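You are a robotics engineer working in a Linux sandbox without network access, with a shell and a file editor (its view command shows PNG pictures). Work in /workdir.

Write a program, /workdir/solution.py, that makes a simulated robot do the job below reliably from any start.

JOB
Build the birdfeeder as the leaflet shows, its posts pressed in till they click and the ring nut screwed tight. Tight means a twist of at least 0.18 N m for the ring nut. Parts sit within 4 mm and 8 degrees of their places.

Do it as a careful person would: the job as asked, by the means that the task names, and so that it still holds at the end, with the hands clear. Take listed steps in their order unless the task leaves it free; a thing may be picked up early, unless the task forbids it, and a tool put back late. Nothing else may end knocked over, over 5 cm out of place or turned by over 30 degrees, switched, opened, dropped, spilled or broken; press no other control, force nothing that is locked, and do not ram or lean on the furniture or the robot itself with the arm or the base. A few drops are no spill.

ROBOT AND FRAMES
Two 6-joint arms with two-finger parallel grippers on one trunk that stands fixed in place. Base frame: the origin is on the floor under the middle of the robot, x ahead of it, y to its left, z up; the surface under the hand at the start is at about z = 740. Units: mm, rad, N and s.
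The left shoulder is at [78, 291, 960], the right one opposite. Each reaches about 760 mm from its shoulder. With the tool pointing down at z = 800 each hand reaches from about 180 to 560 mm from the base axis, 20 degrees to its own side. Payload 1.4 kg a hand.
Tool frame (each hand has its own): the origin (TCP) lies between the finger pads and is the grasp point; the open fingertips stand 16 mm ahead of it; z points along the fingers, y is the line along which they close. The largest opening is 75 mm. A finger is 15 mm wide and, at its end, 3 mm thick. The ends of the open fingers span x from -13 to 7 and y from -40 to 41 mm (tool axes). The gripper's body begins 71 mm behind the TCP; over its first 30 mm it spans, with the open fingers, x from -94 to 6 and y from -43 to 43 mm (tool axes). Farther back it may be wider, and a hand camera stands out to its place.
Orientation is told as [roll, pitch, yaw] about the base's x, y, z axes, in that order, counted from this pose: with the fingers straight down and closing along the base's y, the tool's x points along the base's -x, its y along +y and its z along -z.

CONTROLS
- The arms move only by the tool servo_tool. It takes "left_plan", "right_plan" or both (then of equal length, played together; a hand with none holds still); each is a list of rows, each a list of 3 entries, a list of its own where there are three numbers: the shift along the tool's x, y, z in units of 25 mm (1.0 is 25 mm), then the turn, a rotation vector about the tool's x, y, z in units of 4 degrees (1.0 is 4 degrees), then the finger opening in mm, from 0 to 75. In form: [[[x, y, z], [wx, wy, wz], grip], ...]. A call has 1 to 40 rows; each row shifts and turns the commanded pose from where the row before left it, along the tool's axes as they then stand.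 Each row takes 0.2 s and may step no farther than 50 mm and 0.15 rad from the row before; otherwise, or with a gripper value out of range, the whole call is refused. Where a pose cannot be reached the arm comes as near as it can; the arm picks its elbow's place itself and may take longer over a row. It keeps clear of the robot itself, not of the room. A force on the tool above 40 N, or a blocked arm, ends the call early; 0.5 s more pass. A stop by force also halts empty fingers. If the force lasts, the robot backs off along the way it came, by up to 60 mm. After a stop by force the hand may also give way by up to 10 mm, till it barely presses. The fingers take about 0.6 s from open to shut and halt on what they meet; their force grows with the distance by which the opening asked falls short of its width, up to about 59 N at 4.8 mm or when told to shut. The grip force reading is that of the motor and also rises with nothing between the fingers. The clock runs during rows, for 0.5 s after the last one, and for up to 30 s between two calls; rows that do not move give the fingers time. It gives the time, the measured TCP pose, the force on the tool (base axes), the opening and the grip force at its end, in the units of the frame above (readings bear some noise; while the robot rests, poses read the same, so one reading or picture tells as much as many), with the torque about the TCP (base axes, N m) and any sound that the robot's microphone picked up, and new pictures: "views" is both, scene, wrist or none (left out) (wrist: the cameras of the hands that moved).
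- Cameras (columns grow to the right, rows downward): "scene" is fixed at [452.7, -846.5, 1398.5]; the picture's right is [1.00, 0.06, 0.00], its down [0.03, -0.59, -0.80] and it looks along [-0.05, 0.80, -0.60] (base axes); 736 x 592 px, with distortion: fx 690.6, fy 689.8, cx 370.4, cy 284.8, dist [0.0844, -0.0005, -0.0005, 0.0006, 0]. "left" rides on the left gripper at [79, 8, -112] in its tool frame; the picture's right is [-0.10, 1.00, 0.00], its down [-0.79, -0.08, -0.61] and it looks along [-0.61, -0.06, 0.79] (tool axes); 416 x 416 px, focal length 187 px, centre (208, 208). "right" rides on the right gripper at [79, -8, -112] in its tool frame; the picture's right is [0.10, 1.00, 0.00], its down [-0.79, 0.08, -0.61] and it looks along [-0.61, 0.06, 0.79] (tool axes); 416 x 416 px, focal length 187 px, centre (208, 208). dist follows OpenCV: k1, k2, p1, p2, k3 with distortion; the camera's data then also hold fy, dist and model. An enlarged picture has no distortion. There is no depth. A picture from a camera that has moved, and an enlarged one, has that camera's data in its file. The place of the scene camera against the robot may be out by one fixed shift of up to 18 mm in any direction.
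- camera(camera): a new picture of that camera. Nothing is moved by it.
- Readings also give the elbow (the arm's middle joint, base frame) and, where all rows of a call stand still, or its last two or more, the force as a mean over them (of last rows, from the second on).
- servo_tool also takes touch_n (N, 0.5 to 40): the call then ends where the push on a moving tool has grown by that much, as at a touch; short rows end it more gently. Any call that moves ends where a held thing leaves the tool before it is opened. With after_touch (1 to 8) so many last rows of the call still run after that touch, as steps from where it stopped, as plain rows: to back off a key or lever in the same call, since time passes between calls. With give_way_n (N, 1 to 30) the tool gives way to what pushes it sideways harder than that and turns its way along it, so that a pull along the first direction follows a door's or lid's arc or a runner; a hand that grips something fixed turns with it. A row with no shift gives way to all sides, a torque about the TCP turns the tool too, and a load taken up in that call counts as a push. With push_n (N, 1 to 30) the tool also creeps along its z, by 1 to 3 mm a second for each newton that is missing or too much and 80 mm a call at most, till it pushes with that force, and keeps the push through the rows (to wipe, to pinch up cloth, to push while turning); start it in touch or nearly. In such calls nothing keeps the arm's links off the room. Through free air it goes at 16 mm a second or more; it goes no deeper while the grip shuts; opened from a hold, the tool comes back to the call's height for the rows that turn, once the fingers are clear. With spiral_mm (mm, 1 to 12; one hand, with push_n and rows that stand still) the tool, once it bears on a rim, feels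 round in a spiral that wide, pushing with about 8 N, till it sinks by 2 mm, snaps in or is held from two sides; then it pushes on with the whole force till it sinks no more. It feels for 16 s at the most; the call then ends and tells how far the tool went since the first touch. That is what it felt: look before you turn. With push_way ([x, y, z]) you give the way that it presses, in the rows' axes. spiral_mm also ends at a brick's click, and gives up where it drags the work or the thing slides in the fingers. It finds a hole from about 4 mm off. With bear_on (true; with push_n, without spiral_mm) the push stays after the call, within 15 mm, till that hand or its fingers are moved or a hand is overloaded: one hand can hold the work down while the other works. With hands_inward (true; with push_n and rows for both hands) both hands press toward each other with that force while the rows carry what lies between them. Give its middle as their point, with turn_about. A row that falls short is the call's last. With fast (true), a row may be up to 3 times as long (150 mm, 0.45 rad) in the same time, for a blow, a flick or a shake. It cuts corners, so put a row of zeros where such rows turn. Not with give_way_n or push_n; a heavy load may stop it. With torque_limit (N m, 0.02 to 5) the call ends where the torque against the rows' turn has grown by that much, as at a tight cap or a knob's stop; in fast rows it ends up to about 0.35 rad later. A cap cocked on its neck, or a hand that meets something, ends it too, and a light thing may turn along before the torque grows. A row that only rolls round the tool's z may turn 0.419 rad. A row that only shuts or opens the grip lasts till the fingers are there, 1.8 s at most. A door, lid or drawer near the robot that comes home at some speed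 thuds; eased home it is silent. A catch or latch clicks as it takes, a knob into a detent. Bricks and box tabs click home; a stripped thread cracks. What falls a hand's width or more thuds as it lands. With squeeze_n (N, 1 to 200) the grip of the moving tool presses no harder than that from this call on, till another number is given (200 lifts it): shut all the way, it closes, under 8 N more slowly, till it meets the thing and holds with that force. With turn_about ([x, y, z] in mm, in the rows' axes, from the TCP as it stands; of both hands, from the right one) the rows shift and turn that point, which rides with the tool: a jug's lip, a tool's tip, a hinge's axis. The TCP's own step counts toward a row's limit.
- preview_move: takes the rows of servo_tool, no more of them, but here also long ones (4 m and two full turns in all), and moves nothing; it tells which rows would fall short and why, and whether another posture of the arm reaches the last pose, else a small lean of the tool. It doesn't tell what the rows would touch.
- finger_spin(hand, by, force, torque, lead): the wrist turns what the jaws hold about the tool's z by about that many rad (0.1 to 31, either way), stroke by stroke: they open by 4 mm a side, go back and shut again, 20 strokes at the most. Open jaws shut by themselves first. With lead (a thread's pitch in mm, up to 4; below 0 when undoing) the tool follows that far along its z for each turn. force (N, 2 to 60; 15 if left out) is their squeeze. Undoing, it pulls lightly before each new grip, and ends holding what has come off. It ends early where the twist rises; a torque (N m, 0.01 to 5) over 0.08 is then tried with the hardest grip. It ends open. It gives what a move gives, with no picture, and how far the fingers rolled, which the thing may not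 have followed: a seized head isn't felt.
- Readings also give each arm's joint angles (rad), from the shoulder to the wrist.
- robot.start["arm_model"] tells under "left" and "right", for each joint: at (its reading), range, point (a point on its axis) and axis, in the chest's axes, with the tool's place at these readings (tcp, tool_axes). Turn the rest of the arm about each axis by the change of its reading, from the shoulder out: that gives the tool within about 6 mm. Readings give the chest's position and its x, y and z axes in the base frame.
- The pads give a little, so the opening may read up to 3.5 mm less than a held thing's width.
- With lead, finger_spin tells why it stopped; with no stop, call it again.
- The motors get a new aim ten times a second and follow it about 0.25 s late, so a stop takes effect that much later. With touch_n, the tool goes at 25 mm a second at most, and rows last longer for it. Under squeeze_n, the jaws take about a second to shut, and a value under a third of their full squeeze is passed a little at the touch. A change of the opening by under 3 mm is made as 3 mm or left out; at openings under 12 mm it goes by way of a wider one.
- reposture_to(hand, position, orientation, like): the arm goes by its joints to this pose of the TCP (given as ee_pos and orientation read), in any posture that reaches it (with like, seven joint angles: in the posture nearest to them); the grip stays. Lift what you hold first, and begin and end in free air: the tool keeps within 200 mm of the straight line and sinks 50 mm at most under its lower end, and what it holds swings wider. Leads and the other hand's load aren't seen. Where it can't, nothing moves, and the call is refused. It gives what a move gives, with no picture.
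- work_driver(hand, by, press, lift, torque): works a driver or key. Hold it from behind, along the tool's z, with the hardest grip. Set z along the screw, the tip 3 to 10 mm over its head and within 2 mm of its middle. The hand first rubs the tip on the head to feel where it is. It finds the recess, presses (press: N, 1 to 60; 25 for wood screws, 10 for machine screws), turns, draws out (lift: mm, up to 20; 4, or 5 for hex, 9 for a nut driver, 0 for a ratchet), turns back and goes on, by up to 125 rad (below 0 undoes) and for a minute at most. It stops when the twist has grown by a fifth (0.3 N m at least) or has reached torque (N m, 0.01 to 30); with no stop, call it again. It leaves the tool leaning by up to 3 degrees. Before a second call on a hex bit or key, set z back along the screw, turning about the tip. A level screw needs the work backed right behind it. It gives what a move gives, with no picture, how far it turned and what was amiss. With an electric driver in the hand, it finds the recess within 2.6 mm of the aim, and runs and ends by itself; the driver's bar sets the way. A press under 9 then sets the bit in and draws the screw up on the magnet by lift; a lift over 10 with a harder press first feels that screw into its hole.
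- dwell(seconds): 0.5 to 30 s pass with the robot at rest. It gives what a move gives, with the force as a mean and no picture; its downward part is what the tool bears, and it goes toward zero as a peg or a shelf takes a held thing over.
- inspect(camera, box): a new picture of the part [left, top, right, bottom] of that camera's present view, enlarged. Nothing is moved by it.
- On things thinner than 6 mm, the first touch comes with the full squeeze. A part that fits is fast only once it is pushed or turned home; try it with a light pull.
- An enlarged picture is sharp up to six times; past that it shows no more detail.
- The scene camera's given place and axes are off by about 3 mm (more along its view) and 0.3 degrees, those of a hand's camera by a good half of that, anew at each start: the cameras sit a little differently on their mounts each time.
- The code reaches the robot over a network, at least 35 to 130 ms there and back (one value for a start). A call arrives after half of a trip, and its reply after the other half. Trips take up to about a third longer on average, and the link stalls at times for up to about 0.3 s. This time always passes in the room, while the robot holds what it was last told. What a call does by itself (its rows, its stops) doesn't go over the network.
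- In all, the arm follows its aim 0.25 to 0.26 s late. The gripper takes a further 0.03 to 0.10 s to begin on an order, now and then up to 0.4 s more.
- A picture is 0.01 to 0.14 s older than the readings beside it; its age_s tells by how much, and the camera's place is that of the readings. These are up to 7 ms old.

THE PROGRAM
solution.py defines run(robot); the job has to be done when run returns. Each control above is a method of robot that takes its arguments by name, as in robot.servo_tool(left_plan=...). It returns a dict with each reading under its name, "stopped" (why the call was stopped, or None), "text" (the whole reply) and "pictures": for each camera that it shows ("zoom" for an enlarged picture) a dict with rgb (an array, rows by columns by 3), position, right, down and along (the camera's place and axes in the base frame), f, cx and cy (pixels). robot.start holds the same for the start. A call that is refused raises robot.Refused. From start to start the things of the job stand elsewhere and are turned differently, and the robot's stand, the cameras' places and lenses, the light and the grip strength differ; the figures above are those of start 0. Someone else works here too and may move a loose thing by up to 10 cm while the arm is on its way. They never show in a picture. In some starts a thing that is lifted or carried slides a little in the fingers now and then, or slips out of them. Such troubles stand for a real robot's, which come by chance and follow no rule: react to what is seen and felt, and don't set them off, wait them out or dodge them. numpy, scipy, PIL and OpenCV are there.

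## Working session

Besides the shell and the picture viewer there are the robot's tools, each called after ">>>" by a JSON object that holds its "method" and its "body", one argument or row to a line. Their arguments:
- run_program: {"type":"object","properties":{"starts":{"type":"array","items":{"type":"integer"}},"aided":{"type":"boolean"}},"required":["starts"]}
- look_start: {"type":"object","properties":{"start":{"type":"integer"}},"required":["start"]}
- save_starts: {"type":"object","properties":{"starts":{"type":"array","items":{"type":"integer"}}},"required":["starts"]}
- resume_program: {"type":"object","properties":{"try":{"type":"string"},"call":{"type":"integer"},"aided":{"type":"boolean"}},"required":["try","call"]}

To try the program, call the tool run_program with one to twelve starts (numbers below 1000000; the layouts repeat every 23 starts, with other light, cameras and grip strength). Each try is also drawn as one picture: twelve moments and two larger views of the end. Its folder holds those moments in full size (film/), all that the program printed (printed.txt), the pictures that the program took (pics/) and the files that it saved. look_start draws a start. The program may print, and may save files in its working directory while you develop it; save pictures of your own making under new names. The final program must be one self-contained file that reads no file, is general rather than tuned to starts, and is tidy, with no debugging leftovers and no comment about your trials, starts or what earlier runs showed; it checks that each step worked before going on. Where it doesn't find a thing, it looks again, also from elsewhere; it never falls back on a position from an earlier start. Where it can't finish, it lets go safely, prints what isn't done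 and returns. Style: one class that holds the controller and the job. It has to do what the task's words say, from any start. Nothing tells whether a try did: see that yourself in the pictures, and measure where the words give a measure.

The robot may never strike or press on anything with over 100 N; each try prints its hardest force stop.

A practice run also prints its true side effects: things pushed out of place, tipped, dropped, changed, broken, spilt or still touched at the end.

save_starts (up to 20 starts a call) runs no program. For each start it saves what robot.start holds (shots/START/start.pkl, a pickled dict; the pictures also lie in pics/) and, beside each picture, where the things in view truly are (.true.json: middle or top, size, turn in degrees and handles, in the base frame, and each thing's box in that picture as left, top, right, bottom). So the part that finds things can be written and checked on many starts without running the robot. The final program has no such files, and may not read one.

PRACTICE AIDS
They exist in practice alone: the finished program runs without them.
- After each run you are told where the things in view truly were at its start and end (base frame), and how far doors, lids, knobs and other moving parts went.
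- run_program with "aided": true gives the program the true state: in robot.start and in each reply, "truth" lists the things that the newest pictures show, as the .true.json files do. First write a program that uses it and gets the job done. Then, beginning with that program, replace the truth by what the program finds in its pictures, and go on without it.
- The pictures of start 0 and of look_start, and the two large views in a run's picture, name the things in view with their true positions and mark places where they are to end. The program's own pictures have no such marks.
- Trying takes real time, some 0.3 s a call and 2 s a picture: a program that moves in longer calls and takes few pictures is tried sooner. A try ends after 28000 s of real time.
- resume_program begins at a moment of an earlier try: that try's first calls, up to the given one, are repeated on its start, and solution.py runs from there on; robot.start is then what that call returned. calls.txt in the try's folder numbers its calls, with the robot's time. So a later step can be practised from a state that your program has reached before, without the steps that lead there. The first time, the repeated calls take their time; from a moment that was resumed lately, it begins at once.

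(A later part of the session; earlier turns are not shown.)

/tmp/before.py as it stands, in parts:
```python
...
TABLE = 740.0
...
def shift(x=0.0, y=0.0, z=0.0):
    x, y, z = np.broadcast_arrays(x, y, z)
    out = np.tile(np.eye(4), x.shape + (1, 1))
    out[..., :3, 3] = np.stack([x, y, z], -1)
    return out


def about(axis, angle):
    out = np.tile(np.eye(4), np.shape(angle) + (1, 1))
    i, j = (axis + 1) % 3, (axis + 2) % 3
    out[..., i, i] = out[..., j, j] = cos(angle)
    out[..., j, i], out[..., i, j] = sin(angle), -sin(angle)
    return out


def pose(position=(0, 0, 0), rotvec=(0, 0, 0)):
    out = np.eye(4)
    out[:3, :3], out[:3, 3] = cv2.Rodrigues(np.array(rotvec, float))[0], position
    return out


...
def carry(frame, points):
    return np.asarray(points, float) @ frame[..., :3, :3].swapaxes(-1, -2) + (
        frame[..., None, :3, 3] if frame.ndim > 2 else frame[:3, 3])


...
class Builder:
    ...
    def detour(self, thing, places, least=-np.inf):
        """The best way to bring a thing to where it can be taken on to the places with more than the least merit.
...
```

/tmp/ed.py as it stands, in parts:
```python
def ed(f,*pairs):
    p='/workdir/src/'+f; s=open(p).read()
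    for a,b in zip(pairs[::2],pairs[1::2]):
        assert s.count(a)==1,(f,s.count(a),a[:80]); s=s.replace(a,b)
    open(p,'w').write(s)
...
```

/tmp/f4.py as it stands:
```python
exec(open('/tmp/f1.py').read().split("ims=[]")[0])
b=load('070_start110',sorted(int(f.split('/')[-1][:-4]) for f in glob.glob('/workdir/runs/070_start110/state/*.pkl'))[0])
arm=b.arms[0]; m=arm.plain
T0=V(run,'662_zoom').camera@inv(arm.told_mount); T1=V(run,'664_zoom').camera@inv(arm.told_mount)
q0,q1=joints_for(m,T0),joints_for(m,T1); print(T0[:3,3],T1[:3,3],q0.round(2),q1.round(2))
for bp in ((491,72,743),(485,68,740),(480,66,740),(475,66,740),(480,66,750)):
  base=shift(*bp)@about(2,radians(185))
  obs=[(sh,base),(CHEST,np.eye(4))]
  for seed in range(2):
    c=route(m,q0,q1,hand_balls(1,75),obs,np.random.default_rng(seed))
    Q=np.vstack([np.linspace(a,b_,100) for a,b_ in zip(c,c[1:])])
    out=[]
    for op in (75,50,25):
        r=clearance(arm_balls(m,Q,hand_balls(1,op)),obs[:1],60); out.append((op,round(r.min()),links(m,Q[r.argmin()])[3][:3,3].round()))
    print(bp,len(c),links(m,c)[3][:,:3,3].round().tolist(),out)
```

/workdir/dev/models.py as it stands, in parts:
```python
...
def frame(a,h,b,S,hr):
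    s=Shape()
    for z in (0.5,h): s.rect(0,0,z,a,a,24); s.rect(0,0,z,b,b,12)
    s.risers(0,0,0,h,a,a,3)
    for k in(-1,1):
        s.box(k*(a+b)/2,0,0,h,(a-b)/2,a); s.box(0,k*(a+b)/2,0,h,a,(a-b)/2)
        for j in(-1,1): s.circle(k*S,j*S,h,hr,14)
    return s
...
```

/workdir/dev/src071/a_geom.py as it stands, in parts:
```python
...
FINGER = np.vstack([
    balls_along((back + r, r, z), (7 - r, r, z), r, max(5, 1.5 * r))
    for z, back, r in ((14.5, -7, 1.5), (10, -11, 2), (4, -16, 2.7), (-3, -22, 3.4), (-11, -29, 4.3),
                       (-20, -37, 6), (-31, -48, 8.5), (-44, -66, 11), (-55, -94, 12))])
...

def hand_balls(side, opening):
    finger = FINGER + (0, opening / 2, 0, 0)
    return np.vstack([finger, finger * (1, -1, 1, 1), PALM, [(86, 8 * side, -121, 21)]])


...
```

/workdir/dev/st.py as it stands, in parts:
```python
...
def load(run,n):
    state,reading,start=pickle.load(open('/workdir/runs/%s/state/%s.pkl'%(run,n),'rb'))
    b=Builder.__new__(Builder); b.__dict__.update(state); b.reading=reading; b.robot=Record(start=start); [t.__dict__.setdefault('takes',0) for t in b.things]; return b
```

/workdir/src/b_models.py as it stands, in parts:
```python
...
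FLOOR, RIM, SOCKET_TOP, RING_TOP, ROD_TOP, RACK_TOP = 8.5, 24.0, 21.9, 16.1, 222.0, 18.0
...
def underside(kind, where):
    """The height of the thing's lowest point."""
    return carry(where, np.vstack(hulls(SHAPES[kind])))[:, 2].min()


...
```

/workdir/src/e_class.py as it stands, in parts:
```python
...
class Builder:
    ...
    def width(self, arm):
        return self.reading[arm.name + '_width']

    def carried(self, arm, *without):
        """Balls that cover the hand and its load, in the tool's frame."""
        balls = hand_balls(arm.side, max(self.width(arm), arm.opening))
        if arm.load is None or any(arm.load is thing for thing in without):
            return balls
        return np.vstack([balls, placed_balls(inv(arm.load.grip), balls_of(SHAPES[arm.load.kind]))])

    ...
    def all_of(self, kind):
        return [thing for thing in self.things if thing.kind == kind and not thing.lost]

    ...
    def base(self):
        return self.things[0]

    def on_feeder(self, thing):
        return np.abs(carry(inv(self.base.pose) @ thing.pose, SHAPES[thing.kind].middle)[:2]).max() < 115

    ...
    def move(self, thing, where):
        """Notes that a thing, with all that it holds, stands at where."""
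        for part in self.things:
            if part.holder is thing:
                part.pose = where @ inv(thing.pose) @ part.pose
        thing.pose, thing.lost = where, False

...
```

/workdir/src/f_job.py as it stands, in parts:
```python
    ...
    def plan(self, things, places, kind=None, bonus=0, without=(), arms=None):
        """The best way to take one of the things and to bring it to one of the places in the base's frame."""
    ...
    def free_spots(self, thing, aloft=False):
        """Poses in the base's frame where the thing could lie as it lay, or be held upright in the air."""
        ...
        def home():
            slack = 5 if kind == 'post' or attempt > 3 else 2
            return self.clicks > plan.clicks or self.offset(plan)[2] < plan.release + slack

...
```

```bash
cd /workdir && cat /tmp/f1.py; cat dev/tail.py; cat dev/x_stress.py; cat dev/x_job.py; cat build.sh; cat dev/st.py
```

```text
exec(open('/workdir/dev/rp.py').read())
def V(run,name):
    f='/workdir/runs/%s/pics/%s.png'%(run,name); d=json.load(open(f[:-3]+'json')); d['rgb']=cv2.imread(f)[...,::-1].copy()
    return view_of(d,camera_pose(d),np.zeros((0,4)))
run='072_start184018'
sh=joined(SHAPES['base'],*((SHAPES[k],s) for k in('post','pane','cup') for s in seats(k)))
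ims=[]
for n in ('617_zoom','653_zoom','662_zoom','678_zoom','684_zoom','713_zoom','728_zoom','756_zoom'):
    v=V(run,n)
    r=max((locate([v],sh,shift(x,y,TABLE)@about(2,radians(a)),(30,30,15,4,4,8),[],sh.middle,40,0.72) for x,y,a in((517,70,182),(480,60,178),(488,23,170),(510,20,170))),key=worth)
    print(n,'base',r.pose[:3,3].round(),round(np.degrees(yaw_of(r.pose))),round(r.quality,2),'cam',v.camera[:3,3].round())
    ims.append(v.rgb[...,::-1])
tiles([V(run,n).rgb[...,::-1] for n in('662_zoom','678_zoom','728_zoom')],3,640)

# ================= dev =================
import pickle, time, os, traceback, sys
np.set_printoptions(precision=2,suppress=True,linewidth=170)
T0=time.time()
DEV=Record(b=None,proxy=None,views=[],moves=[])
def log(*a):
    with open('log.txt','a') as f: print('[%d %.0fs %.0fw]'%(DEV.proxy.n,DEV.b.reading['t'],time.time()-T0) if DEV.b else '',*a,file=f)
def draw(v,items,scale=1,obstacles=()):
    im=cv2.resize(v.rgb[...,::-1],None,fx=scale,fy=scale,interpolation=cv2.INTER_CUBIC)
    for sh,T in items:
        P,uv,n=samples(v,sh,T,obstacles)
        if not len(P): continue
        d,w=nearest_edges(v,uv,n,2)
        for p,dd,ww in zip((uv+0.5)*scale-0.5,d,w):
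            cv2.circle(im,tuple(np.round(p*16).astype(int).tolist()),14,(255,255,0) if abs(dd)<1.2 and ww>0.2 else (255,0,255),-1,cv2.LINE_AA,4)
    return im
def ty(T):
    z=T[:3,2]; y=T[:3,1]; yaw=np.arctan2(-y[0],y[1]); return '%d/%d/%d'%(np.degrees(yaw),np.degrees(np.arctan2(z[0]*cos(yaw)+z[1]*sin(yaw),-z[2])),np.degrees(np.arcsin(y[2])))
def g6(a,b): 
    g=gap(a,b); return np.r_[g[:3],np.degrees(g[3:])]
def p6(T): return np.r_[T[:3,3],np.degrees(turn_of(T))].round(1)
class Proxy:
    def __init__(s,robot,n=0): s._r=robot; s.n=n; s.start=robot.start; s.Refused=robot.Refused; s.truth=robot.start.get('truth')
    def __getattr__(s,name):
        f=getattr(s._r,name)
        def call(**k):
            s.n+=1; r=f(**k)
            if r.get('truth'): s.truth=r['truth']
            if name not in('inspect','camera'):
                extra=[l for l in r['text'].split('\n') if l.split(':')[0].strip() not in r and l.strip()]
                snd={k2:v for k2,v in r.items() if (not k2.startswith(('left','right','chest','t','pictures')) or 'reach' in k2 or 'slip' in k2 or 'slid' in k2) and v}
                snd={k2:v for k2,v in snd.items() if not k2.startswith(('stopped in','hardest','stops so'))}
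                if snd or extra: log('   reply',str(snd)[:260],extra)
                DEV.moves.append(dict(n=s.n,name=name,k=k,aims=[a.aim for a in DEV.b.arms],r={a:b for a,b in r.items() if a not in('pictures','text','truth')}))
            return r
        return call
_fit=fit; _locate=locate
def locate(views,shape,start,spread,obstacles=(),*a,**k):
    r=_locate(views,shape,start,spread,obstacles,*a,**k); kind=([n for n,s in SHAPES.items() if np.allclose(s.low,shape.low)]+['barrel' if shape is BARREL else 'capped' if shape is CAPPED_CROWN else 'crown'])[0]; who=sys._getframe(1).f_code.co_name
    if sys._getframe(2).f_code.co_name=='confirm' and who=='<genexpr>': who='confirm'
    if who not in('<genexpr>','<listcomp>'):
        log('  fit',who,kind,'q%.2f'%r.quality,r.count,g6(start,r.pose)); [keep(v,kind,shape,r,obstacles,who,i) for i,v in enumerate(views)]
    return r
def keep(v,kind,shape,r,obstacles,who,i=0):
    os.makedirs('v',exist_ok=True); name='v/%04d_%s_%s_%d'%(DEV.proxy.n,who,kind,i)
    while os.path.exists(name+'.jpg'): name+='b'
    cv2.imwrite(name+'.jpg',draw(v,[(shape,r.pose)],1,obstacles))
    pickle.dump(dict(png=cv2.imencode('.png',v.rgb)[1],f=v.f,centre=v.centre,camera=v.camera,balls=v.balls,pose=r.pose,quality=r.quality,count=r.count,kind=kind,things=[(t.kind,t.pose) for t in DEV.b.things if t.grip is None],obstacles=[([n for n,s in SHAPES.items() if s is o][0],w) for o,w in obstacles if any(s is o for s in SHAPES.values())]),open(name+'.pkl','wb'))
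def checkpoint(tag=''):
    b=DEV.b; os.makedirs('state',exist_ok=True); log('CHECKPOINT',tag)
    pickle.dump(({k:v for k,v in b.__dict__.items() if k not in('robot','reading')},{k:v for k,v in b.reading.items() if k!='pictures'},DEV.proxy.start),open('state/%d.pkl'%DEV.proxy.n,'wb'))
    pickle.dump(DEV.moves,open('moves.pkl','wb'))
    print(DEV.proxy.n,b.reading['t'],*b.reading['left_ee_pos'],*b.reading['right_ee_pos'],file=open('state/index.txt','a'))
def begin(robot):
    DEV.proxy=Proxy(robot)
    if robot.start['t']>0.01:
        def far(l):
            v=[float(x) for x in l.split()[1:]]; return abs(v[0]-robot.start['t'])+norm(np.r_[robot.start['left_ee_pos'],robot.start['right_ee_pos']]-v[1:])
        import glob
        _,folder,n=min(((far(l),f.split('/')[3],l.split()[0]) for f in sorted(glob.glob('/workdir/runs/%s/state/index.txt'%open('/workdir/dev/hint.txt').read().strip()))[::-1] for l in open(f)),key=lambda x:x[0])
        state,reading,start=pickle.load(open('/workdir/runs/%s/state/%s.pkl'%(folder,n),'rb'))
        b=Builder.__new__(Builder); b.__dict__.update(state); b.robot=DEV.proxy; b.reading={**reading,**{k:v for k,v in robot.start.items() if k in reading}}; DEV.proxy.start=start; DEV.proxy.n=int(n); DEV.b=b
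        [t.__dict__.setdefault('takes',0) for t in b.things]
        log('resumed',folder,n,reading['t'],[g6(pose(reading[a.name+'_ee_pos']),pose(b.reading[a.name+'_ee_pos']))[:3] for a in b.arms])
        return b,True
    DEV.b=Builder(DEV.proxy); return DEV.b,False
def wrap(name,after=None):
    f=getattr(Builder,name)
    def g(self,*a,**k):
        log(name,*[getattr(x,'name',None) or getattr(x,'kind',None) or (x if isinstance(x,(str,int,float)) or (isinstance(x,list) and len(x) and isinstance(x[0],str)) else p6(x) if getattr(x,'shape',0)==(4,4) else '') for x in a])
        try: r=f(self,*a,**k)
        except RuntimeError as e: log(name,'RAISED',e); raise
        if after: after(self,r,*a)
        return r
    setattr(Builder,name,g)
_identify=Builder.identify
def identify(self,arm,kind,rough):
    got=[]; global fit; f=fit
    def spy(*a,**k): r=_fit(*a,**k); got.append((r,a[0][0])); return r
    fit=spy
    try: r=_identify(self,arm,kind,rough)
    finally: fit=f
    if got:
        x,v=max(got,key=lambda g:g[0].count*g[0].quality**2+1000*hasattr(g[0],'score')); keep(v,kind,FULL_RACK if kind=='rack' else SHAPES[kind],x,self.standing(),'id')
        log('  identify',kind,'OK' if r else 'no','s%.2f/%.2f q%.2f'%(rough[0].score,getattr(x,'score',-1),x.quality),x.count,p6(x.pose))
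    else: log('  identify',kind,'nothing',p6(rough[0].pose))
    return r
Builder.identify=identify
for name in ('scan','search','calibrate','refind'): wrap(name)
NO_REFIND=True

def after_plan(b,r,*a):
    if r.value==-np.inf: return log('  no plan')
    log('  plan',r.arm.name,'v%.1f'%r.value,r.thing.pose[:2,3],ty(r.thing.pose@r.pick),'->',r.place[:2,3],ty(b.base.pose@r.place@r.grip),'rel',r.release,'grip',r.grip[:3,3])
wrap('plan',after_plan)
wrap('grasp',lambda b,r,p:log('  held',b.width(p.arm),g6(inv(p.grip),inv(p.thing.grip))))
wrap('line_up',lambda b,r,p:log('  offset',b.offset(p)))

def st(b,p,tag):
    arm=p.arm
    log(tag,b.offset(p),'rot',g6(b.goal(p,0),b.tool(arm))[3:],'F',b.reading[arm.name+'_contact_force'],'lag',(arm.aim-arm.read)[:3,3],'w',b.width(arm))
def spy(name):
    f=getattr(Builder,name)
    def g(self,arm,*a,**k):
        r=f(self,arm,*a,**k); p=getattr(self,'p',None)
        if p and p.arm is arm and arm.load is p.thing and norm(self.offset(p)[:2])<30: st(self,p,'    '+name+'<'+sys._getframe(1).f_code.co_name)
        return r
    setattr(Builder,name,g)
for name in ('creep','glide','step'): spy(name)
for name in ('enter','lower','press','let_go','set_down'): wrap(name,lambda b,r,*p:log('  ->',r))
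wrap('watch',lambda b,r,p,g:log('  NO EYE',len(g)) if p.eye is None else log('  eye',(b.base.pose@p.eye)[:3,3]-(b.base.pose@p.place)[:3,3],ty(b.tool(b.other(p.arm)))))
wrap('measure_load',lambda b,r,p:st(b,p,'  seen %s'%r))
_ti=Builder.install
def install(b,kind):
    b.p=b.task if any(a.load for a in b.arms) else None; r=_ti(b,kind); checkpoint('placed '+kind); return r
Builder.install=install
_take=Builder.grasp
def grasp(b,p): b.p=p; return _take(b,p)
Builder.grasp=grasp
wrap('draw_nearer'); wrap('draw',lambda b,r,w:log('  drawn',w,b.base.pose[:2,3])); wrap('line_up',lambda b,r,p:checkpoint('lined '+p.thing.kind)); wrap('install'); wrap('screw'); wrap('hand_over'); wrap('take'); wrap('withdraw')
for name in ('confirm','strayed','redirect','find_base'): wrap(name,lambda b,r,*p:log('  ->',r))
_rec=Builder.recover
def recover(b):
    e=sys.exc_info()[1]
    if type(e) is not RuntimeError: log('BUG',traceback.format_exc())
    checkpoint('trouble'); b.trouble=getattr(b,'trouble',0)+1
    for a in b.arms: b.look(a)
    log('TROUBLE',e,[(t['name'],t['centre'],t.get('tilt')) for t in DEV.proxy.truth or [] if b.task and b.task.thing.kind in t['name']]); _rec(b)
Builder.recover=recover
wrap('nut_height',lambda b,r,*a:log('  h',r and round(r,2),b.base.pose[:2,3]))
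_survey=Builder.survey
def run(robot):
    b,resumed=begin(robot)
    def survey(b):
        if not resumed: _survey(b); checkpoint('survey')
    Builder.survey=survey
    try:
        b.build(); log('END',b.flaws); checkpoint('end')
        for a in b.arms: b.travel(a,shift(250,440*a.side,1030)@pointing(-0.9*a.side,0.25))
    except Exception: log(traceback.format_exc()); print('EXC'); checkpoint('exc')
RNG=np.random.default_rng()
DROPS={k:(RNG.integers(len(seats(k))),f) for k,p,f in [('post',1,RNG.uniform(0.15,1)),('pane',0.5,0),('cone',.3,RNG.uniform(0,.8)),('cup',.4,RNG.uniform(0,1)),('perch',.4,RNG.uniform(0,1)),('frame',.4,RNG.uniform(0,.9)),('roof',.4,RNG.uniform(0,.9)),('washer',.5,RNG.uniform(0,1)),('nut',.6,RNG.uniform(0,1))] if RNG.random()<p}
_travel=Builder.travel; _play=Builder.play
def travel(b,arm,tool):
    k=arm.load and arm.load.kind
    if k in DROPS and len(seats(k))-len(b.places(k))==DROPS[k][0]:
        f=DROPS.pop(k)[1]
        def play(arm,aims,*a,**kw):
            if len(aims)<2: return _play(b,arm,aims,*a,**kw)
            del b.play
            if int(f*len(aims)): _play(b,arm,aims[:int(f*len(aims))])
            log('DROP',k,round(f,2),b.load_pose(arm)[:3,3],'base',b.base.pose[:2,3])
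            b.set_fingers(arm,min(b.width(arm)+20,75)); b.play(arm,[arm.aim]*3); b.glide(arm,shift(z=15)@arm.aim); b.set_fingers(arm,0); b.play(arm,[arm.aim]*2)
            return True
        b.play=play
    try: return _travel(b,arm,tool)
    finally: b.__dict__.pop('play',None)
Builder.travel=travel
_r2=Builder.recover
def recover(b):
    e=str(sys.exc_info()[1]); _r2(b)
    if 'cannot be found' in e and b.failures>1: raise GivenUp()
Builder.recover=recover
_ti=Builder.install
def install(b,kind):
    b.p=b.task if any(a.load for a in b.arms) else None; r=_ti(b,kind); checkpoint('placed '+kind); return r
Builder.install=install
_take=Builder.grasp
def grasp(b,p): b.p=p; return _take(b,p)
Builder.grasp=grasp
wrap('draw_nearer'); wrap('draw',lambda b,r,w:log('  drawn',w,b.base.pose[:2,3])); wrap('line_up',lambda b,r,p:checkpoint('lined '+p.thing.kind)); wrap('install'); wrap('screw'); wrap('hand_over'); wrap('take'); wrap('withdraw')
for name in ('confirm','strayed','redirect','find_base'): wrap(name,lambda b,r,*p:log('  ->',r))
_rec=Builder.recover
def recover(b):
    e=sys.exc_info()[1]
    if type(e) is not RuntimeError: log('BUG',traceback.format_exc())
    checkpoint('trouble'); b.trouble=getattr(b,'trouble',0)+1
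    for a in b.arms: b.look(a)
    log('TROUBLE',e,[(t['name'],t['centre'],t.get('tilt')) for t in DEV.proxy.truth or [] if b.task and b.task.thing.kind in t['name']]); _rec(b)
Builder.recover=recover
wrap('nut_height',lambda b,r,*a:log('  h',r and round(r,2),b.base.pose[:2,3]))
_survey=Builder.survey
def run(robot):
    b,resumed=begin(robot)
    def survey(b):
        if not resumed: _survey(b); checkpoint('survey')
    Builder.survey=survey
    try:
        b.build(); log('END',b.flaws); checkpoint('end')
        for a in b.arms: b.travel(a,shift(250,440*a.side,1030)@pointing(-0.9*a.side,0.25))
    except Exception: log(traceback.format_exc()); print('EXC'); checkpoint('exc')
wrap('caught',lambda b,r,*p:log('  caught ->',r))
#!/bin/bash
# build.sh [experiment]  -> solution.py
cd /workdir
if [ -z "$1" ]; then cat src/[a-z]_*.py > solution.py; else cat src/[a-z]_*.py dev/tail.py dev/x_$1.py > solution.py; fi
python3 -m py_compile solution.py && wc -l solution.py
exec(open('/workdir/dev/off.py').read())
exec(compile(''.join(open(f).read() for f in sorted(glob.glob('/workdir/src/[e-z]_*.py'))),'class','exec'))
def load(run,n):
    state,reading,start=pickle.load(open('/workdir/runs/%s/state/%s.pkl'%(run,n),'rb'))
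    b=Builder.__new__(Builder); b.__dict__.update(state); b.reading=reading; b.robot=Record(start=start); [t.__dict__.setdefault('takes',0) for t in b.things]; return b
```

```bash
cd /workdir && python3 - <<'E'
exec(open('/workdir/dev/ed.py').read())
ed('a_geom.py','''def hand_balls(side, opening):
    finger = FINGER + (0, opening / 2, 0, 0)
''','''def hand_balls(side, *openings):
    finger = np.vstack([FINGER + (0, opening / 2, 0, 0) for opening in openings])
''')
ed('e_class.py','''        """Balls that cover the hand and its load, in the tool's frame."""
        balls = hand_balls(arm.side, max(self.width(arm), arm.opening))
''','''        """Balls that cover the hand and its load, in the tool's frame. Empty fingers may be about to move."""
        moving = arm.load is None and abs(arm.opening - self.width(arm)) > 2
        balls = hand_balls(arm.side, self.width(arm), *[arm.opening] * moving)
''')
E
grep -n "hand_balls(" src/*.py | cut -c1-150; cat dev/ed.py; ls runs/070_start110/state | head -3; sed -n 125,160p src/a_geom.py
```

```text
src/a_geom.py:184:def hand_balls(side, *openings):
src/d_plan.py:140:            out[part] = clearance(arm_balls(model, joints[part], hand_balls(model.side, opening)), obstacles, enough)
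src/e_class.py:43:        balls = hand_balls(arm.side, self.width(arm), *[arm.opening] * moving)
src/e_class.py:235:        own, other = placed_balls(self.tool(arm), hand_balls(arm.side, self.width(arm))), self.other(arm)
src/f_job.py:163:        balls = arm_balls(arm.model, joints_for(arm.model, tools), hand_balls(arm.side, plan.width))
src/f_job.py:169:            mine = arm_balls(eye.model, joints_for(eye.model, tool), hand_balls(eye.side, 75))
src/f_job.py:252:        balls = arm_balls(arm.model, joints_for(arm.model, tool)[None], hand_balls(arm.side, plan.width))
def ed(f,*pairs):
    p='/workdir/src/'+f; s=open(p).read()
    for a,b in zip(pairs[::2],pairs[1::2]):
        assert s.count(a)==1,(f,s.count(a),a[:80]); s=s.replace(a,b)
    open(p,'w').write(s)
def between(f,a,b,new):
    p='/workdir/src/'+f; s=open(p).read(); assert s.count(a)==1,(f,a); i=s.index(a); j=s.index(b,i) if b else len(s); open(p,'w').write(s[:i]+new+s[j:])
1042.pkl
131.pkl
152.pkl
def links(model, joints):
    """Frames of the upper arm, forearm, wrist and tool for these joint readings."""
    side, q = model.side, np.moveaxis(joints + bending(model, joints), -1, 0)
    upper = model.root @ about(2, -side * q[0]) @ shift(20) @ about(1, q[1])
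    fore = upper @ shift(z=UPPER_ARM) @ about(1, q[2] - pi / 2)
    wrist = fore @ shift(245, 0, 60) @ about(1, q[3] - pi / 2)
    tool = (wrist @ shift(z=-74) @ about(0, side * (q[4] - pi / 2)) @ about(2, side * q[5])
            @ about(1, pi) @ shift(*-WRIST))
    return upper, fore, wrist, tool


def joints_for(model, tool):
    """Joint readings for tool poses; the elbow comes out straight where they are too far off."""
    side, tool = model.side, inv(model.root) @ tool
    x, y, z = np.moveaxis((tool @ shift(*WRIST))[..., :3, 3], -1, 0)
    heading = np.arctan2(y, x)
    m = about(2, -heading) @ tool @ about(1, pi)
    pitch = np.arctan2(m[..., 0, 2], m[..., 2, 2])
    out, up = np.hypot(x, y) - 20 + 74 * sin(pitch), z + 74 * cos(pitch)
    bend = np.arccos(np.clip((out ** 2 + up ** 2 - UPPER_ARM ** 2 - FOREARM ** 2)
                             / (2 * UPPER_ARM * FOREARM), -1, 1))
    shoulder = np.arctan2(out, up) - np.arctan2(FOREARM * sin(bend), UPPER_ARM + FOREARM * cos(bend))
    elbow = bend + FOREARM_ANGLE
    true = np.stack([-side * heading, shoulder, elbow, pitch + pi - shoulder - elbow,
                     pi / 2 - side * np.arcsin(np.clip(m[..., 1, 2], -1, 1)),
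                     side * np.arctan2(m[..., 1, 0], m[..., 1, 1])], -1)
    return true - bending(model, true - bending(model, true))


def winding(model, joints, point, force):
    """How far past these readings the soft joints must be aimed to exert the force at a point."""
    local = carry(inv(links(model, joints)[3]), [point])
    levers = (carry(links(model, joints + 1e-4 * np.eye(6))[3], local)[:, 0] - point) / 1e-4
    return SOFTNESS * (levers @ force)
```

```bash
cd /workdir && for r in runs/0[4-7]*_start*; do case $r in *068_*|*067_*|*066_*) continue;; esac; grep -H -i "left the\|stopped on its way\|did not come up" $r/printed.txt 2>/dev/null; done | cut -c1-140 | tail -50; ls -d runs/0[4-7]*_start* | cut -d_ -f1 | sort | uniq -c | awk '{printf "%s:%s ",$2,$1}'
```

```text
runs/048_start11/printed.txt:Setback: the nut did not come up with the hand.
runs/048_start4/printed.txt:Setback: the left arm was stopped on its way.
runs/049_start10/printed.txt:Setback: the perch did not come up with the hand.
runs/049_start10/printed.txt:Setback: the nut did not come up with the hand.
runs/049_start5/printed.txt:Setback: the left arm was stopped on its way.
runs/049_start6/printed.txt:Setback: the left arm was stopped on its way.
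runs/049_start6/printed.txt:Setback: the left arm was stopped on its way.
runs/049_start6/printed.txt:Setback: the left arm was stopped on its way.
runs/049_start6/printed.txt:Setback: the left arm was stopped on its way.
runs/050_start27/printed.txt:Setback: the left arm was stopped on its way.
runs/059_start27/printed.txt:Setback: the right arm was stopped on its way.
runs/059_start27/printed.txt:Setback: the right arm was stopped on its way.
runs/059_start27/printed.txt:Setback: the roof did not come up with the hand.
runs/060_start27/printed.txt:Setback: the perch has left the hand.
runs/061_start27/printed.txt:Setback: the perch has left the hand.
runs/062_start12/printed.txt:Setback: the roof did not come up with the hand.
runs/062_start15/printed.txt:Setback: the left arm was stopped on its way.
runs/062_start15/printed.txt:Setback: the left arm was stopped on its way.
runs/062_start15/printed.txt:Setback: the left arm was stopped on its way.
runs/062_start15/printed.txt:Setback: the left arm was stopped on its way.
runs/062_start20/printed.txt:Setback: the perch did not come up with the hand.
runs/064_start71/printed.txt:Setback: the left arm was stopped on its way.
runs/069_start91/printed.txt:Setback: the left arm was stopped on its way.
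runs/069_start93/printed.txt:Setback: the nut did not come up with the hand.
runs/069_start94/printed.txt:Setback: the left arm was stopped on its way.
runs/070_start102/printed.txt:Setback: the left arm was stopped on its way.
runs/070_start106/printed.txt:Setback: the left arm was stopped on its way.
runs/071_start114/printed.txt:Setback: the left arm was stopped on its way.
runs/072_start23011/printed.txt:Setback: the left arm was stopped on its way.
runs/072_start69013/printed.txt:Setback: the frame did not come up with the hand.
runs/040:1 runs/041:1 runs/042:1 runs/043:1 runs/044:1 runs/045:1 runs/046:1 runs/047:6 runs/048:12 runs/049:12 runs/050:12 runs/051:1 runs/052:1 runs/053:1 runs/054:1 runs/055:1 runs/056:1 runs/057:1 runs/058:1 runs/059:1 runs/060:1 runs/061:1 runs/062:12 runs/063:1 runs/064:12 runs/065:1 runs/066:1 runs/067:1 runs/068:10 runs/069:12 runs/070:12 runs/071:12 runs/072:12 runs/073:1 
```

```bash
cd /workdir && for r in 048_start4 049_start5 049_start6 050_start27 062_start15 062_start12 062_start20 064_start71 069_start91 069_start93 069_start94 070_start102 070_start106; do echo "== $r"; grep -h "TROUBLE\|reply.*\(left the\|slip\|leaves\|gone\)" runs/$r/log.txt | cut -c1-200 | head -4; grep -h "\] install\|TROUBLE" runs/$r/log.txt | grep -B2 "TROUBLE" | grep -v RAISED | grep install | awk '{print $5}' | uniq | tr '\n' ' '; echo; done
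```

```text
== 048_start4
[236 371s 475w] TROUBLE [('corner post', [492.0, 185.0, 940.0], 1)]
[277 421s 550w] TROUBLE [('corner post', [404.0, 178.0, 816.0], 0)]
[326 477s 637w] TROUBLE [('corner post', [404.0, 176.0, 816.0], 0)]
[460 632s 872w] TROUBLE [('amber pane', [488.0, 152.0, 1055.0], 8), ('amber pane', [423.0, -207.0, 798.0], 0), ('amber pane', [500.0, 141.0, 818.0], 0), ('amber pane', [461.0, 91.0, 818.0], 0)]
post pane perch 
== 049_start5
[766 1048s 1550w] TROUBLE the feeder is not where it had been []
[784 1078s 1600w] TROUBLE the feeder is not where it had been []
[802 1113s 1659w] TROUBLE the feeder is not where it had been []
[826 1147s 1719w] TROUBLE the feeder is not where it had been []
washer 
== 049_start6
[902 1091s 1754w] TROUBLE the washer does not slide home []
[948 1145s 1878w] TROUBLE the left hand met something []
[965 1168s 1923w] TROUBLE the left arm was stopped on its way []
[987 1203s 2021w] TROUBLE the left hand met something []
washer 
== 050_start27
[847 1220s 2070w]    reply {'stopped': 'stopped in row 8 (left hand): the held thing left the tool; the commanded pose is now the measured one'} []
[849 1223s 2072w] TROUBLE the left arm was stopped on its way []
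[977 1428s 2480w]    reply {'stopped': 'stopped in row 1 (left hand): the held thing left the tool; the commanded pose is now the measured one'} []
[983 1448s 2534w]    reply {'stopped': 'stopped in row 1 (left hand): the held thing left the tool; the commanded pose is now the measured one'} []
nut 
== 062_start15
[165 270s 387w] TROUBLE the base was not where it had been []
[259 378s 653w] TROUBLE the post does not go in []
[293 460s 885w] TROUBLE the left hand met something []
[300 470s 905w] TROUBLE the left arm was stopped on its way []
post 
== 062_start12
[757 1098s 1948w]    reply {'stopped': 'stopped in row 2 (left hand): the held thing left the tool; the commanded pose is now the measured one'} []
[759 1099s 1949w] TROUBLE the roof did not come up with the hand []
roof 
== 062_start20
[804 1155s 1982w]    reply {'stopped': 'stopped in row 2 (right hand): the held thing left the tool; the commanded pose is now the measured one'} []
[806 1156s 1984w] TROUBLE the perch did not come up with the hand []
[1125 1600s 2796w]    reply {'stopped': 'stopped in row 1 (left hand): the held thing left the tool; the commanded pose is now the measured one'} []
[1155 1694s 3143w]    reply {'stopped': 'stopped in row 1 (left hand): the held thing left the tool; the commanded pose is now the measured one'} []
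perch 
== 064_start71
[232 360s 529w]    reply {'stopped': 'stopped in row 14 (left hand): the held thing left the tool; the commanded pose is now the measured one', 'heard': 'thud'} []
[234 365s 530w] TROUBLE the left arm was stopped on its way []
[359 579s 729w] TROUBLE a post cannot be found []
[490 807s 951w] TROUBLE a post cannot be found []
post 
== 069_start91
[837 1229s 1644w]    reply {'stopped': 'stopped in row 6 (left hand): the held thing left the tool; the commanded pose is now the measured one'} []
[839 1232s 1646w] TROUBLE the left arm was stopped on its way []
nut 
== 069_start93
[806 1132s 1540w]    reply {'stopped': 'stopped in row 4 (left hand): the held thing left the tool; the commanded pose is now the measured one'} []
[808 1134s 1541w] TROUBLE the nut did not come up with the hand []
[921 1342s 1952w]    reply {'stopped': 'stopped in row 1 (left hand): the held thing left the tool; the commanded pose is now the measured one'} []
[927 1361s 2005w]    reply {'stopped': 'stopped in row 1 (left hand): the held thing left the tool; the commanded pose is now the measured one'} []
nut 
== 069_start94
[557 816s 1141w] TROUBLE the base was not where it had been []
[760 1061s 1435w] TROUBLE the roof was not where it had been []
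[828 1159s 1582w] TROUBLE the left hand met something []
[871 1207s 1699w] TROUBLE the left hand is held back []
perch roof nut 
== 070_start102
[841 1159s 1500w]    reply {'stopped': 'stopped in row 6 (left hand): the held thing left the tool; the commanded pose is now the measured one', 'heard': 'thud'} []
[843 1161s 1501w] TROUBLE the left arm was stopped on its way []
nut 
== 070_start106
[564 823s 1054w] TROUBLE the cup does not sit well []
[768 1113s 1435w]    reply {'stopped': 'stopped in row 6 (left hand): the held thing left the tool; the commanded pose is now the measured one'} []
[770 1116s 1436w] TROUBLE the left arm was stopped on its way []
[860 1233s 1637w] TROUBLE the roof does not slide home []
cup frame roof 
```

```bash
cd /workdir && sed -e 's/hand_balls(1,75),obs/hand_balls(1,75,25),obs/' /tmp/f4.py > /tmp/f5.py && python3 /tmp/f5.py | cut -c1-330
```

```text
[448.51 130.59 996.31] [ 260.97 -349.55  845.2 ] [ 0.4   0.48  1.16  1.23  1.37 -0.72] [ 1.22  1.16  0.86  0.16  1.35 -0.12]
(491, 72, 743) 3 [[449.0, 131.0, 996.0], [449.0, 131.0, 1021.0], [261.0, -350.0, 845.0]] [(75, 17, array([466.,  50., 992.])), (50, 15, array([465.,  56., 994.])), (25, 19, array([465.,  61., 996.]))]
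(491, 72, 743) 3 [[449.0, 131.0, 996.0], [449.0, 131.0, 1021.0], [261.0, -350.0, 845.0]] [(75, 17, array([466.,  50., 992.])), (50, 15, array([465.,  56., 994.])), (25, 19, array([465.,  61., 996.]))]
(485, 68, 740) 3 [[449.0, 131.0, 996.0], [444.0, 138.0, 1020.0], [261.0, -350.0, 845.0]] [(75, 20, array([464.,  52., 990.])), (50, 14, array([464.,  52., 990.])), (25, 16, array([464.,  57., 992.]))]
(485, 68, 740) 3 [[449.0, 131.0, 996.0], [444.0, 138.0, 1020.0], [261.0, -350.0, 845.0]] [(75, 20, array([464.,  52., 990.])), (50, 14, array([464.,  52., 990.])), (25, 16, array([464.,  57., 992.]))]
(480, 66, 740) 3 [[449.0, 131.0, 996.0], [449.0, 131.0, 1021.0], [261.0, -350.0, 845.0]] [(75, 26, array([466.,  50., 992.])), (50, 19, array([466.,  50., 992.])), (25, 17, array([466.,  50., 992.]))]
(480, 66, 740) 3 [[449.0, 131.0, 996.0], [449.0, 131.0, 1021.0], [261.0, -350.0, 845.0]] [(75, 26, array([466.,  50., 992.])), (50, 19, array([466.,  50., 992.])), (25, 17, array([466.,  50., 992.]))]
(475, 66, 740) 3 [[449.0, 131.0, 996.0], [449.0, 131.0, 1021.0], [261.0, -350.0, 845.0]] [(75, 30, array([466.,  50., 992.])), (50, 21, array([466.,  50., 992.])), (25, 17, array([465.,  56., 994.]))]
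(475, 66, 740) 3 [[449.0, 131.0, 996.0], [449.0, 131.0, 1021.0], [261.0, -350.0, 845.0]] [(75, 30, array([466.,  50., 992.])), (50, 21, array([466.,  50., 992.])), (25, 17, array([465.,  56., 994.]))]
(480, 66, 750) 3 [[449.0, 131.0, 996.0], [445.0, 145.0, 1054.0], [261.0, -350.0, 845.0]] [(75, 39, array([ 470.,   42., 1013.])), (50, 33, array([ 469.,   47., 1015.])), (25, 31, array([ 469.,   47., 1015.]))]
(480, 66, 750) 3 [[449.0, 131.0, 996.0], [445.0, 145.0, 1054.0], [261.0, -350.0, 845.0]] [(75, 39, array([ 470.,   42., 1013.])), (50, 33, array([ 469.,   47., 1015.])), (25, 31, array([ 469.,   47., 1015.]))]
```

```bash
cd /workdir && cat > /tmp/g1.py <<'E'
exec(open('/workdir/dev/st.py').read())
import time,sys
def ty(T):
    z=T[:3,2]; y=T[:3,1]; yaw=np.arctan2(-y[0],y[1]); return '%d/%d/%d'%(np.degrees(yaw),np.degrees(np.arctan2(z[0]*cos(yaw)+z[1]*sin(yaw),-z[2])),np.degrees(np.arcsin(y[2])))
kind=sys.argv[1]
print(open('/workdir/runs/070_start110/log.txt').read().count('CHECKPOINT'))
ns=[int(l[1:].split()[0]) for l in open('/workdir/runs/070_start110/log.txt') if 'CHECKPOINT survey' in l and kind=='cone' or 'CHECKPOINT placed pane' in l and kind=='cup']
b=load('070_start110',ns[-1]); t=b.all_of(kind)[0]
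print('base',b.base.pose[:3,3],t.pose[:3,3])
tilt=radians(dict(cone=118.2,cup=82.9)[kind])
places=np.vstack(b.places(kind)); home=t.pose.copy()
for spot in (home[:2,3],(330,230),carry(b.base.pose,(70,0,0))[:2]):
  for yaw in range(0,360,45):
    T=shift(*spot,TABLE)@about(2,radians(yaw))@about(1,tilt)@shift(z=-16)
    T=shift(z=TABLE-underside(kind,T))@T
    t.pose=T
    if b.on_feeder(t): t.pose=shift(z=FLOOR)@T
    t0=time.time()
    p=b.plan([t],places,kind); out='direct '+(p.arm.name+' %.1f '%p.value+ty(t.pose@p.pick)+' -> '+ty(b.base.pose@p.place@p.grip) if p.thing else 'none')
    keep=t.pose; t.pose=home; spots=b.free_spots(t); t.pose=keep
    p=b.plan([t],spots[:48]); out+=' | right '+(p.arm.name+' %.1f '%p.value+ty(t.pose@p.pick)+' -> '+ty(b.base.pose@p.place@p.grip) if p.thing else 'none')
    p=b.detour(t,places); out+=' | detour '+(p.arm.name+' %.1f '%p.value+ty(t.pose@p.pick)+' -> '+ty(b.base.pose@p.place@p.grip) if p.thing else 'none')
    print(np.round(spot),yaw,out,round(time.time()-t0,1),flush=True)
E
(python3 /tmp/g1.py cone > /tmp/o1 2>&1 &) ; python3 /tmp/g1.py cup; sleep 5; cat /tmp/o1
```

```text
41
base [516.36  81.35 741.04] [374.27 255.26 739.58]
[374. 255.] 0 direct left 6.1 0/-24/0 -> -42/57/0 | right left 2.8 0/-24/0 -> 0/57/0 | detour left 22.1 0/12/0 -> 30/11/0 0.9
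[374. 255.] 45 direct left 8.2 45/-24/0 -> -42/57/0 | right left 5.1 45/-24/0 -> 0/57/0 | detour left 22.1 45/12/0 -> 45/12/0 1.0
[374. 255.] 90 direct left 8.2 90/-24/0 -> -42/57/0 | right left 12.7 -90/45/0 -> 89/-37/0 | detour left 22.1 90/12/0 -> 90/12/0 1.1
[374. 255.] 135 direct none | right left 12.7 -45/45/0 -> 89/-37/0 | detour left 22.1 -45/12/0 -> 44/11/0 0.9
[374. 255.] 180 direct none | right left 12.1 0/45/0 -> 89/-37/0 | detour left 22.1 0/12/0 -> 59/12/0 0.9
[374. 255.] 225 direct left 8.0 -135/-24/0 -> -42/57/0 | right left 12.7 44/45/0 -> 90/-37/0 | detour left 22.1 44/12/0 -> 45/11/0 1.2
[374. 255.] 270 direct none | right none | detour left 22.1 -90/12/0 -> 59/12/0 1.0
[374. 255.] 315 direct none | right none | detour left 22.1 -45/12/0 -> 44/12/0 0.9
[330 230] 0 direct left 6.6 0/-24/0 -> -42/57/0 | right left 5.0 0/-24/0 -> 0/57/0 | detour left 22.1 0/12/0 -> 30/11/0 0.8
[330 230] 45 direct left 8.2 45/-24/0 -> -42/57/0 | right left 12.5 45/-35/0 -> 30/47/0 | detour left 22.1 45/12/0 -> 45/12/0 1.0
[330 230] 90 direct none | right none | detour none 0.7
[330 230] 135 direct none | right left 11.3 -45/45/0 -> 89/-37/0 | detour left 21.7 -45/24/0 -> 44/24/0 0.9
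[330 230] 180 direct none | right none | detour left 22.1 0/12/0 -> 59/12/0 0.6
[330 230] 225 direct none | right none | detour none 0.6
[330 230] 270 direct left 1.5 -90/-24/0 -> -42/57/0 | right left 6.9 -90/-35/0 -> 30/47/0 | detour left 18.3 -90/35/0 -> 59/35/0 0.8
[330 230] 315 direct none | right none | detour left 22.1 -45/12/0 -> 44/12/0 0.8
[446.  79.] 0 direct none | right none | detour none 0.6
[446.  79.] 45 direct none | right none | detour none 0.7
[446.  79.] 90 direct none | right none | detour none 0.6
[446.  79.] 135 direct none | right none | detour none 0.6
[446.  79.] 180 direct none | right left 8.7 0/54/0 -> -120/-27/0 | detour left 16.1 0/54/0 -> 59/54/0 0.7
[446.  79.] 225 direct left 0.1 -135/-24/0 -> -42/57/0 | right left -0.7 -135/-24/0 -> 0/57/0 | detour left 13.3 -135/-24/0 -> -135/-24/0 0.7
[446.  79.] 270 direct none | right none | detour none 0.6
[446.  79.] 315 direct none | right none | detour none 0.7
41
base [511.85  82.33 739.67] [508.79 263.26 739.92]
[509. 263.] 0 direct none | right none | detour none 0.5
[509. 263.] 45 direct none | right none | detour left 16.2 45/0/0 -> -105/0/0 0.5
[509. 263.] 90 direct none | right none | detour none 0.5
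[509. 263.] 135 direct none | right none | detour left 14.2 -45/45/0 -> -75/45/0 0.5
[509. 263.] 180 direct none | right none | detour none 0.5
[509. 263.] 225 direct none | right none | detour left 13.1 44/35/0 -> -75/35/0 0.5
[509. 263.] 270 direct none | right none | detour left 16.2 -90/-11/0 -> 0/-11/0 0.5
[509. 263.] 315 direct none | right none | detour left 16.2 -45/0/0 -> -105/0/0 0.5
[330 230] 0 direct none | right none | detour none 0.5
[330 230] 45 direct none | right none | detour none 0.5
[330 230] 90 direct left -0.7 90/-35/0 -> -72/83/0 | right none | detour left 12.6 90/-11/0 -> 0/-11/0 0.5
[330 230] 135 direct none | right none | detour none 0.5
[330 230] 180 direct none | right none | detour none 0.5
[330 230] 225 direct none | right none | detour none 0.5
[330 230] 270 direct left -3.7 -90/-24/0 -> 17/93/0 | right none | detour left 16.8 -90/-11/0 -> 0/-11/0 0.5
[330 230] 315 direct none | right none | detour left 16.9 -45/0/0 -> -105/0/0 0.5
[442.  79.] 0 direct none | right none | detour none 0.5
[442.  79.] 45 direct none | right none | detour none 0.4
[442.  79.] 90 direct left 0.6 -90/54/0 -> -147/-63/0 | right none | detour none 0.4
[442.  79.] 135 direct none | right none | detour left 10.8 -45/35/0 -> -75/35/0 0.4
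[442.  79.] 180 direct left -0.3 0/54/0 -> -147/-63/0 | right none | detour right 12.5 0/45/0 -> 29/45/0 0.5
[442.  79.] 225 direct none | right none | detour left 10.5 44/35/0 -> -75/35/0 0.5
[442.  79.] 270 direct none | right none | detour right 12.8 90/45/0 -> 30/45/0 0.5
[442.  79.] 315 direct none | right none | detour left 10.0 -45/0/0 -> -105/0/0 0.4
```

```bash
cd /workdir && sed -n '/^def fit(/,/^def level/p' src/c_vision.py; cat dev/rp.py; ls runs/072_start23011/pics | sed -n '1,400p' | grep png | awk -F_ '$1>=150 && $1<=200' | tr '\n' ' '
```

```text
def fit(views, shape, start, spread, obstacles=(), search=0, anchor=None, reaches=NEAR, where=None):
    """Fits the shape's pose to the edges in the views.

    spread is how far its anchor point is expected to lie from start: mm along and degrees about
    the outer axes. The result's quality is the share of the edge points in view that were found,
    and its doubt is the covariance of a step about its pivot.
    """
    anchor = shape.middle if anchor is None else anchor
    prior = np.diag(np.r_[spread[:3], radians(spread[3:])] ** -2.0)
    where, first = start if where is None else where, carry(start, anchor)
    for reach in reaches:
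        found = []
        for view in views:
            points, spots, normals = samples(view, shape, where, obstacles)
            if len(points) > 5:
                spots = spots + (best_slide(view, spots, normals, search)[0] if search else 0)
                offset, weight = nearest_edges(view, spots, normals, reach)
                found.append((view, points, spots + offset[:, None] * normals, normals, weight))
        if not found:
            return Record(pose=start, quality=0.0, count=0, seen=0, pivot=first, doubt=inv(prior))
        for scale in (0.6 * reach + search, 0.45 * reach, 0.3 * reach, 0.3 * reach):
            pivot = carry(where, anchor)
            information, good = prior.copy(), []
            pull = -prior @ np.r_[pivot - first, turn_of(where @ inv(start))]
            for view, points, targets, normals, weight in found:
                world = carry(where, points)
                local = carry(inv(view.camera), world)
                flat = local[:, :2] / local[:, 2:]
                miss = ((targets - flat * view.f - view.centre) * normals).sum(1)
                slope = np.c_[normals, -(normals * flat).sum(1)] * view.f / local[:, 2:] @ view.camera[:3, :3].T
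                slope = np.c_[slope, np.cross(world - pivot, slope)]
                trust = weight / (1 + (miss / scale) ** 2) ** 2
                trust *= min(1, INDEPENDENT_SAMPLES / (trust.sum() + 1e-9))
                information += slope.T @ (slope * trust[:, None])
                pull += slope.T @ (trust * miss)
                good += list((np.abs(miss) < 1.2) & (weight > 0.2))
            where = nudged(where, np.linalg.solve(information, pull), pivot)
        search = 0
    return Record(pose=where, quality=np.mean(good), count=sum(good), seen=len(good), pivot=pivot,
                  doubt=inv(information))


def worth(found):
    return found.count * found.quality


def doubt_at(found, point, frame=np.eye(4)):
    """A fit's covariance for a step about a point; frame is that in which the fit was made."""
    turn = frame[:3, :3]
    change = np.block([[turn, np.cross(point - carry(frame, found.pivot), np.eye(3)) @ turn], [np.zeros((3, 3)), turn]])
    return change @ found.doubt @ change.T


def depth_doubt(view, point, spread):
    ray = np.r_[unit(point - view.camera[:3, 3]) * spread, 0, 0, 0]
    return np.outer(ray, ray)


def locate(views, shape, start, spread, obstacles, anchor, slide, enough=0.8):
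    """Fits from beginnings up to slide mm to the sides, till a fit is good enough. A wide search is
    followed by a narrow one."""
    scale = views[0].f / norm(views[0].camera[:3, 3] - carry(start, anchor))
    best = fit(views, shape, start, spread, obstacles, slide * scale, anchor, FAR)
    count = int(np.clip((slide * scale / 9) ** 2, 4, 36))
    for k in range(count):
        if best.quality > enough:
            break
        step = np.r_[0, 0, 0, radians(spread[3:]) * sin(k * np.array([1.7, 2.9, 4.1]))]
        step[:2] = np.array([cos(2.4 * k), sin(2.4 * k)]) * slide * np.sqrt(k / count)
        found = fit(views, shape, start, spread, obstacles, np.clip(slide * scale / count ** 0.5, 6, 24), anchor, FAR,
                    nudged(start, step, carry(start, anchor)))
        best = max(best, found, key=worth)
    if slide > 30 and 0.3 < best.quality <= enough:
        spread = np.multiply(spread, (1, 1, 1, 1, 1, 0.5))
        return max(best, locate(views, shape, best.pose, spread, obstacles, anchor, 20, enough), key=worth)
    return best


CALIBRATION_SPREAD = np.r_[[12] * 3, [0.7] * 2, 0.8, 1, 1, [2.5] * 3, 0.1, 0.15, 0.5, [0.4] * 3, radians([0.2] * 3)]


def level(where):
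"""replay a recorded run: b=at(run,state,n) gives a Builder whose robot returns the recorded replies from call n+1 on"""
exec(open('/workdir/dev/st.py').read())
def g6(a,b):
    g=gap(a,b); return np.r_[g[:3],np.degrees(g[3:])]
class Fake:
    Refused=KeyError
    def __init__(s,run,start):
        s.run=run; s.start=start; s.dir='/workdir/runs/'+run
        s.moves={m['n']:m for m in pickle.load(open(s.dir+'/moves.pkl','rb'))}
        calls=[l.split() for l in open(s.dir+'/calls.txt') if l.split()[0].isdigit()]
        pc=[int(c[0]) for c in calls if c[3] in('inspect','camera')]
        fs=sorted((f for f in glob.glob(s.dir+'/pics/*.png') if not f.split('/')[-1].startswith('000')),key=lambda f:int(f.split('/')[-1].split('_')[0]))
        assert len(pc)>=len(fs),(len(pc),len(fs))
        s.pics=dict(zip(pc[-len(fs):],fs)); s.n=0
    def picture(s,n):
        f=s.pics[n]; d=json.load(open(f[:-3]+'json')); d['rgb']=cv2.imread(f)[...,::-1].copy(); return d
    def servo_tool(s,**k):
        s.n+=1; return {'stopped':None,'text':'',**s.moves[s.n]['r']}
    def camera(s,camera,box=None):
        s.n+=1; p=s.picture(s.n); return {'pictures':{'zoom':p,camera:p}}
    inspect=camera
def at(run,state,n=None):
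    b=load(run,state); b.robot=Fake(run,b.robot.start); goto(b,state if n is None else n); return b
def goto(b,n):
    f=b.robot; f.n=n; m=f.moves[max(k for k in f.moves if k<=n)]; b.note({'stopped':None,'text':'',**m['r']})
def tiles(ims,per=4,size=400):
    ims=[cv2.resize(i,(size,size),interpolation=cv2.INTER_AREA) for i in ims]; ims+=[ims[0]*0]*(-len(ims)%per)
    cv2.imwrite('/workdir/pics/a.png',np.vstack([np.hstack(ims[k:k+per]) for k in range(0,len(ims),per)]))
def bright(v,g=0.55): return Record(**{**vars(v),'rgb':(255*(v.rgb/255.)**g).astype(np.uint8)})
153_left.png 154_zoom.png 157_right.png 158_zoom.png 159_zoom.png 161_right.png 162_zoom.png 165_right.png 166_zoom.png 167_zoom.png 170_zoom.png 174_zoom.png 183_zoom.png 186_left.png 187_zoom.png 189_left.png 190_zoom.png 193_right.png 195_right.png 199_left.png 200_zoom.png 
```

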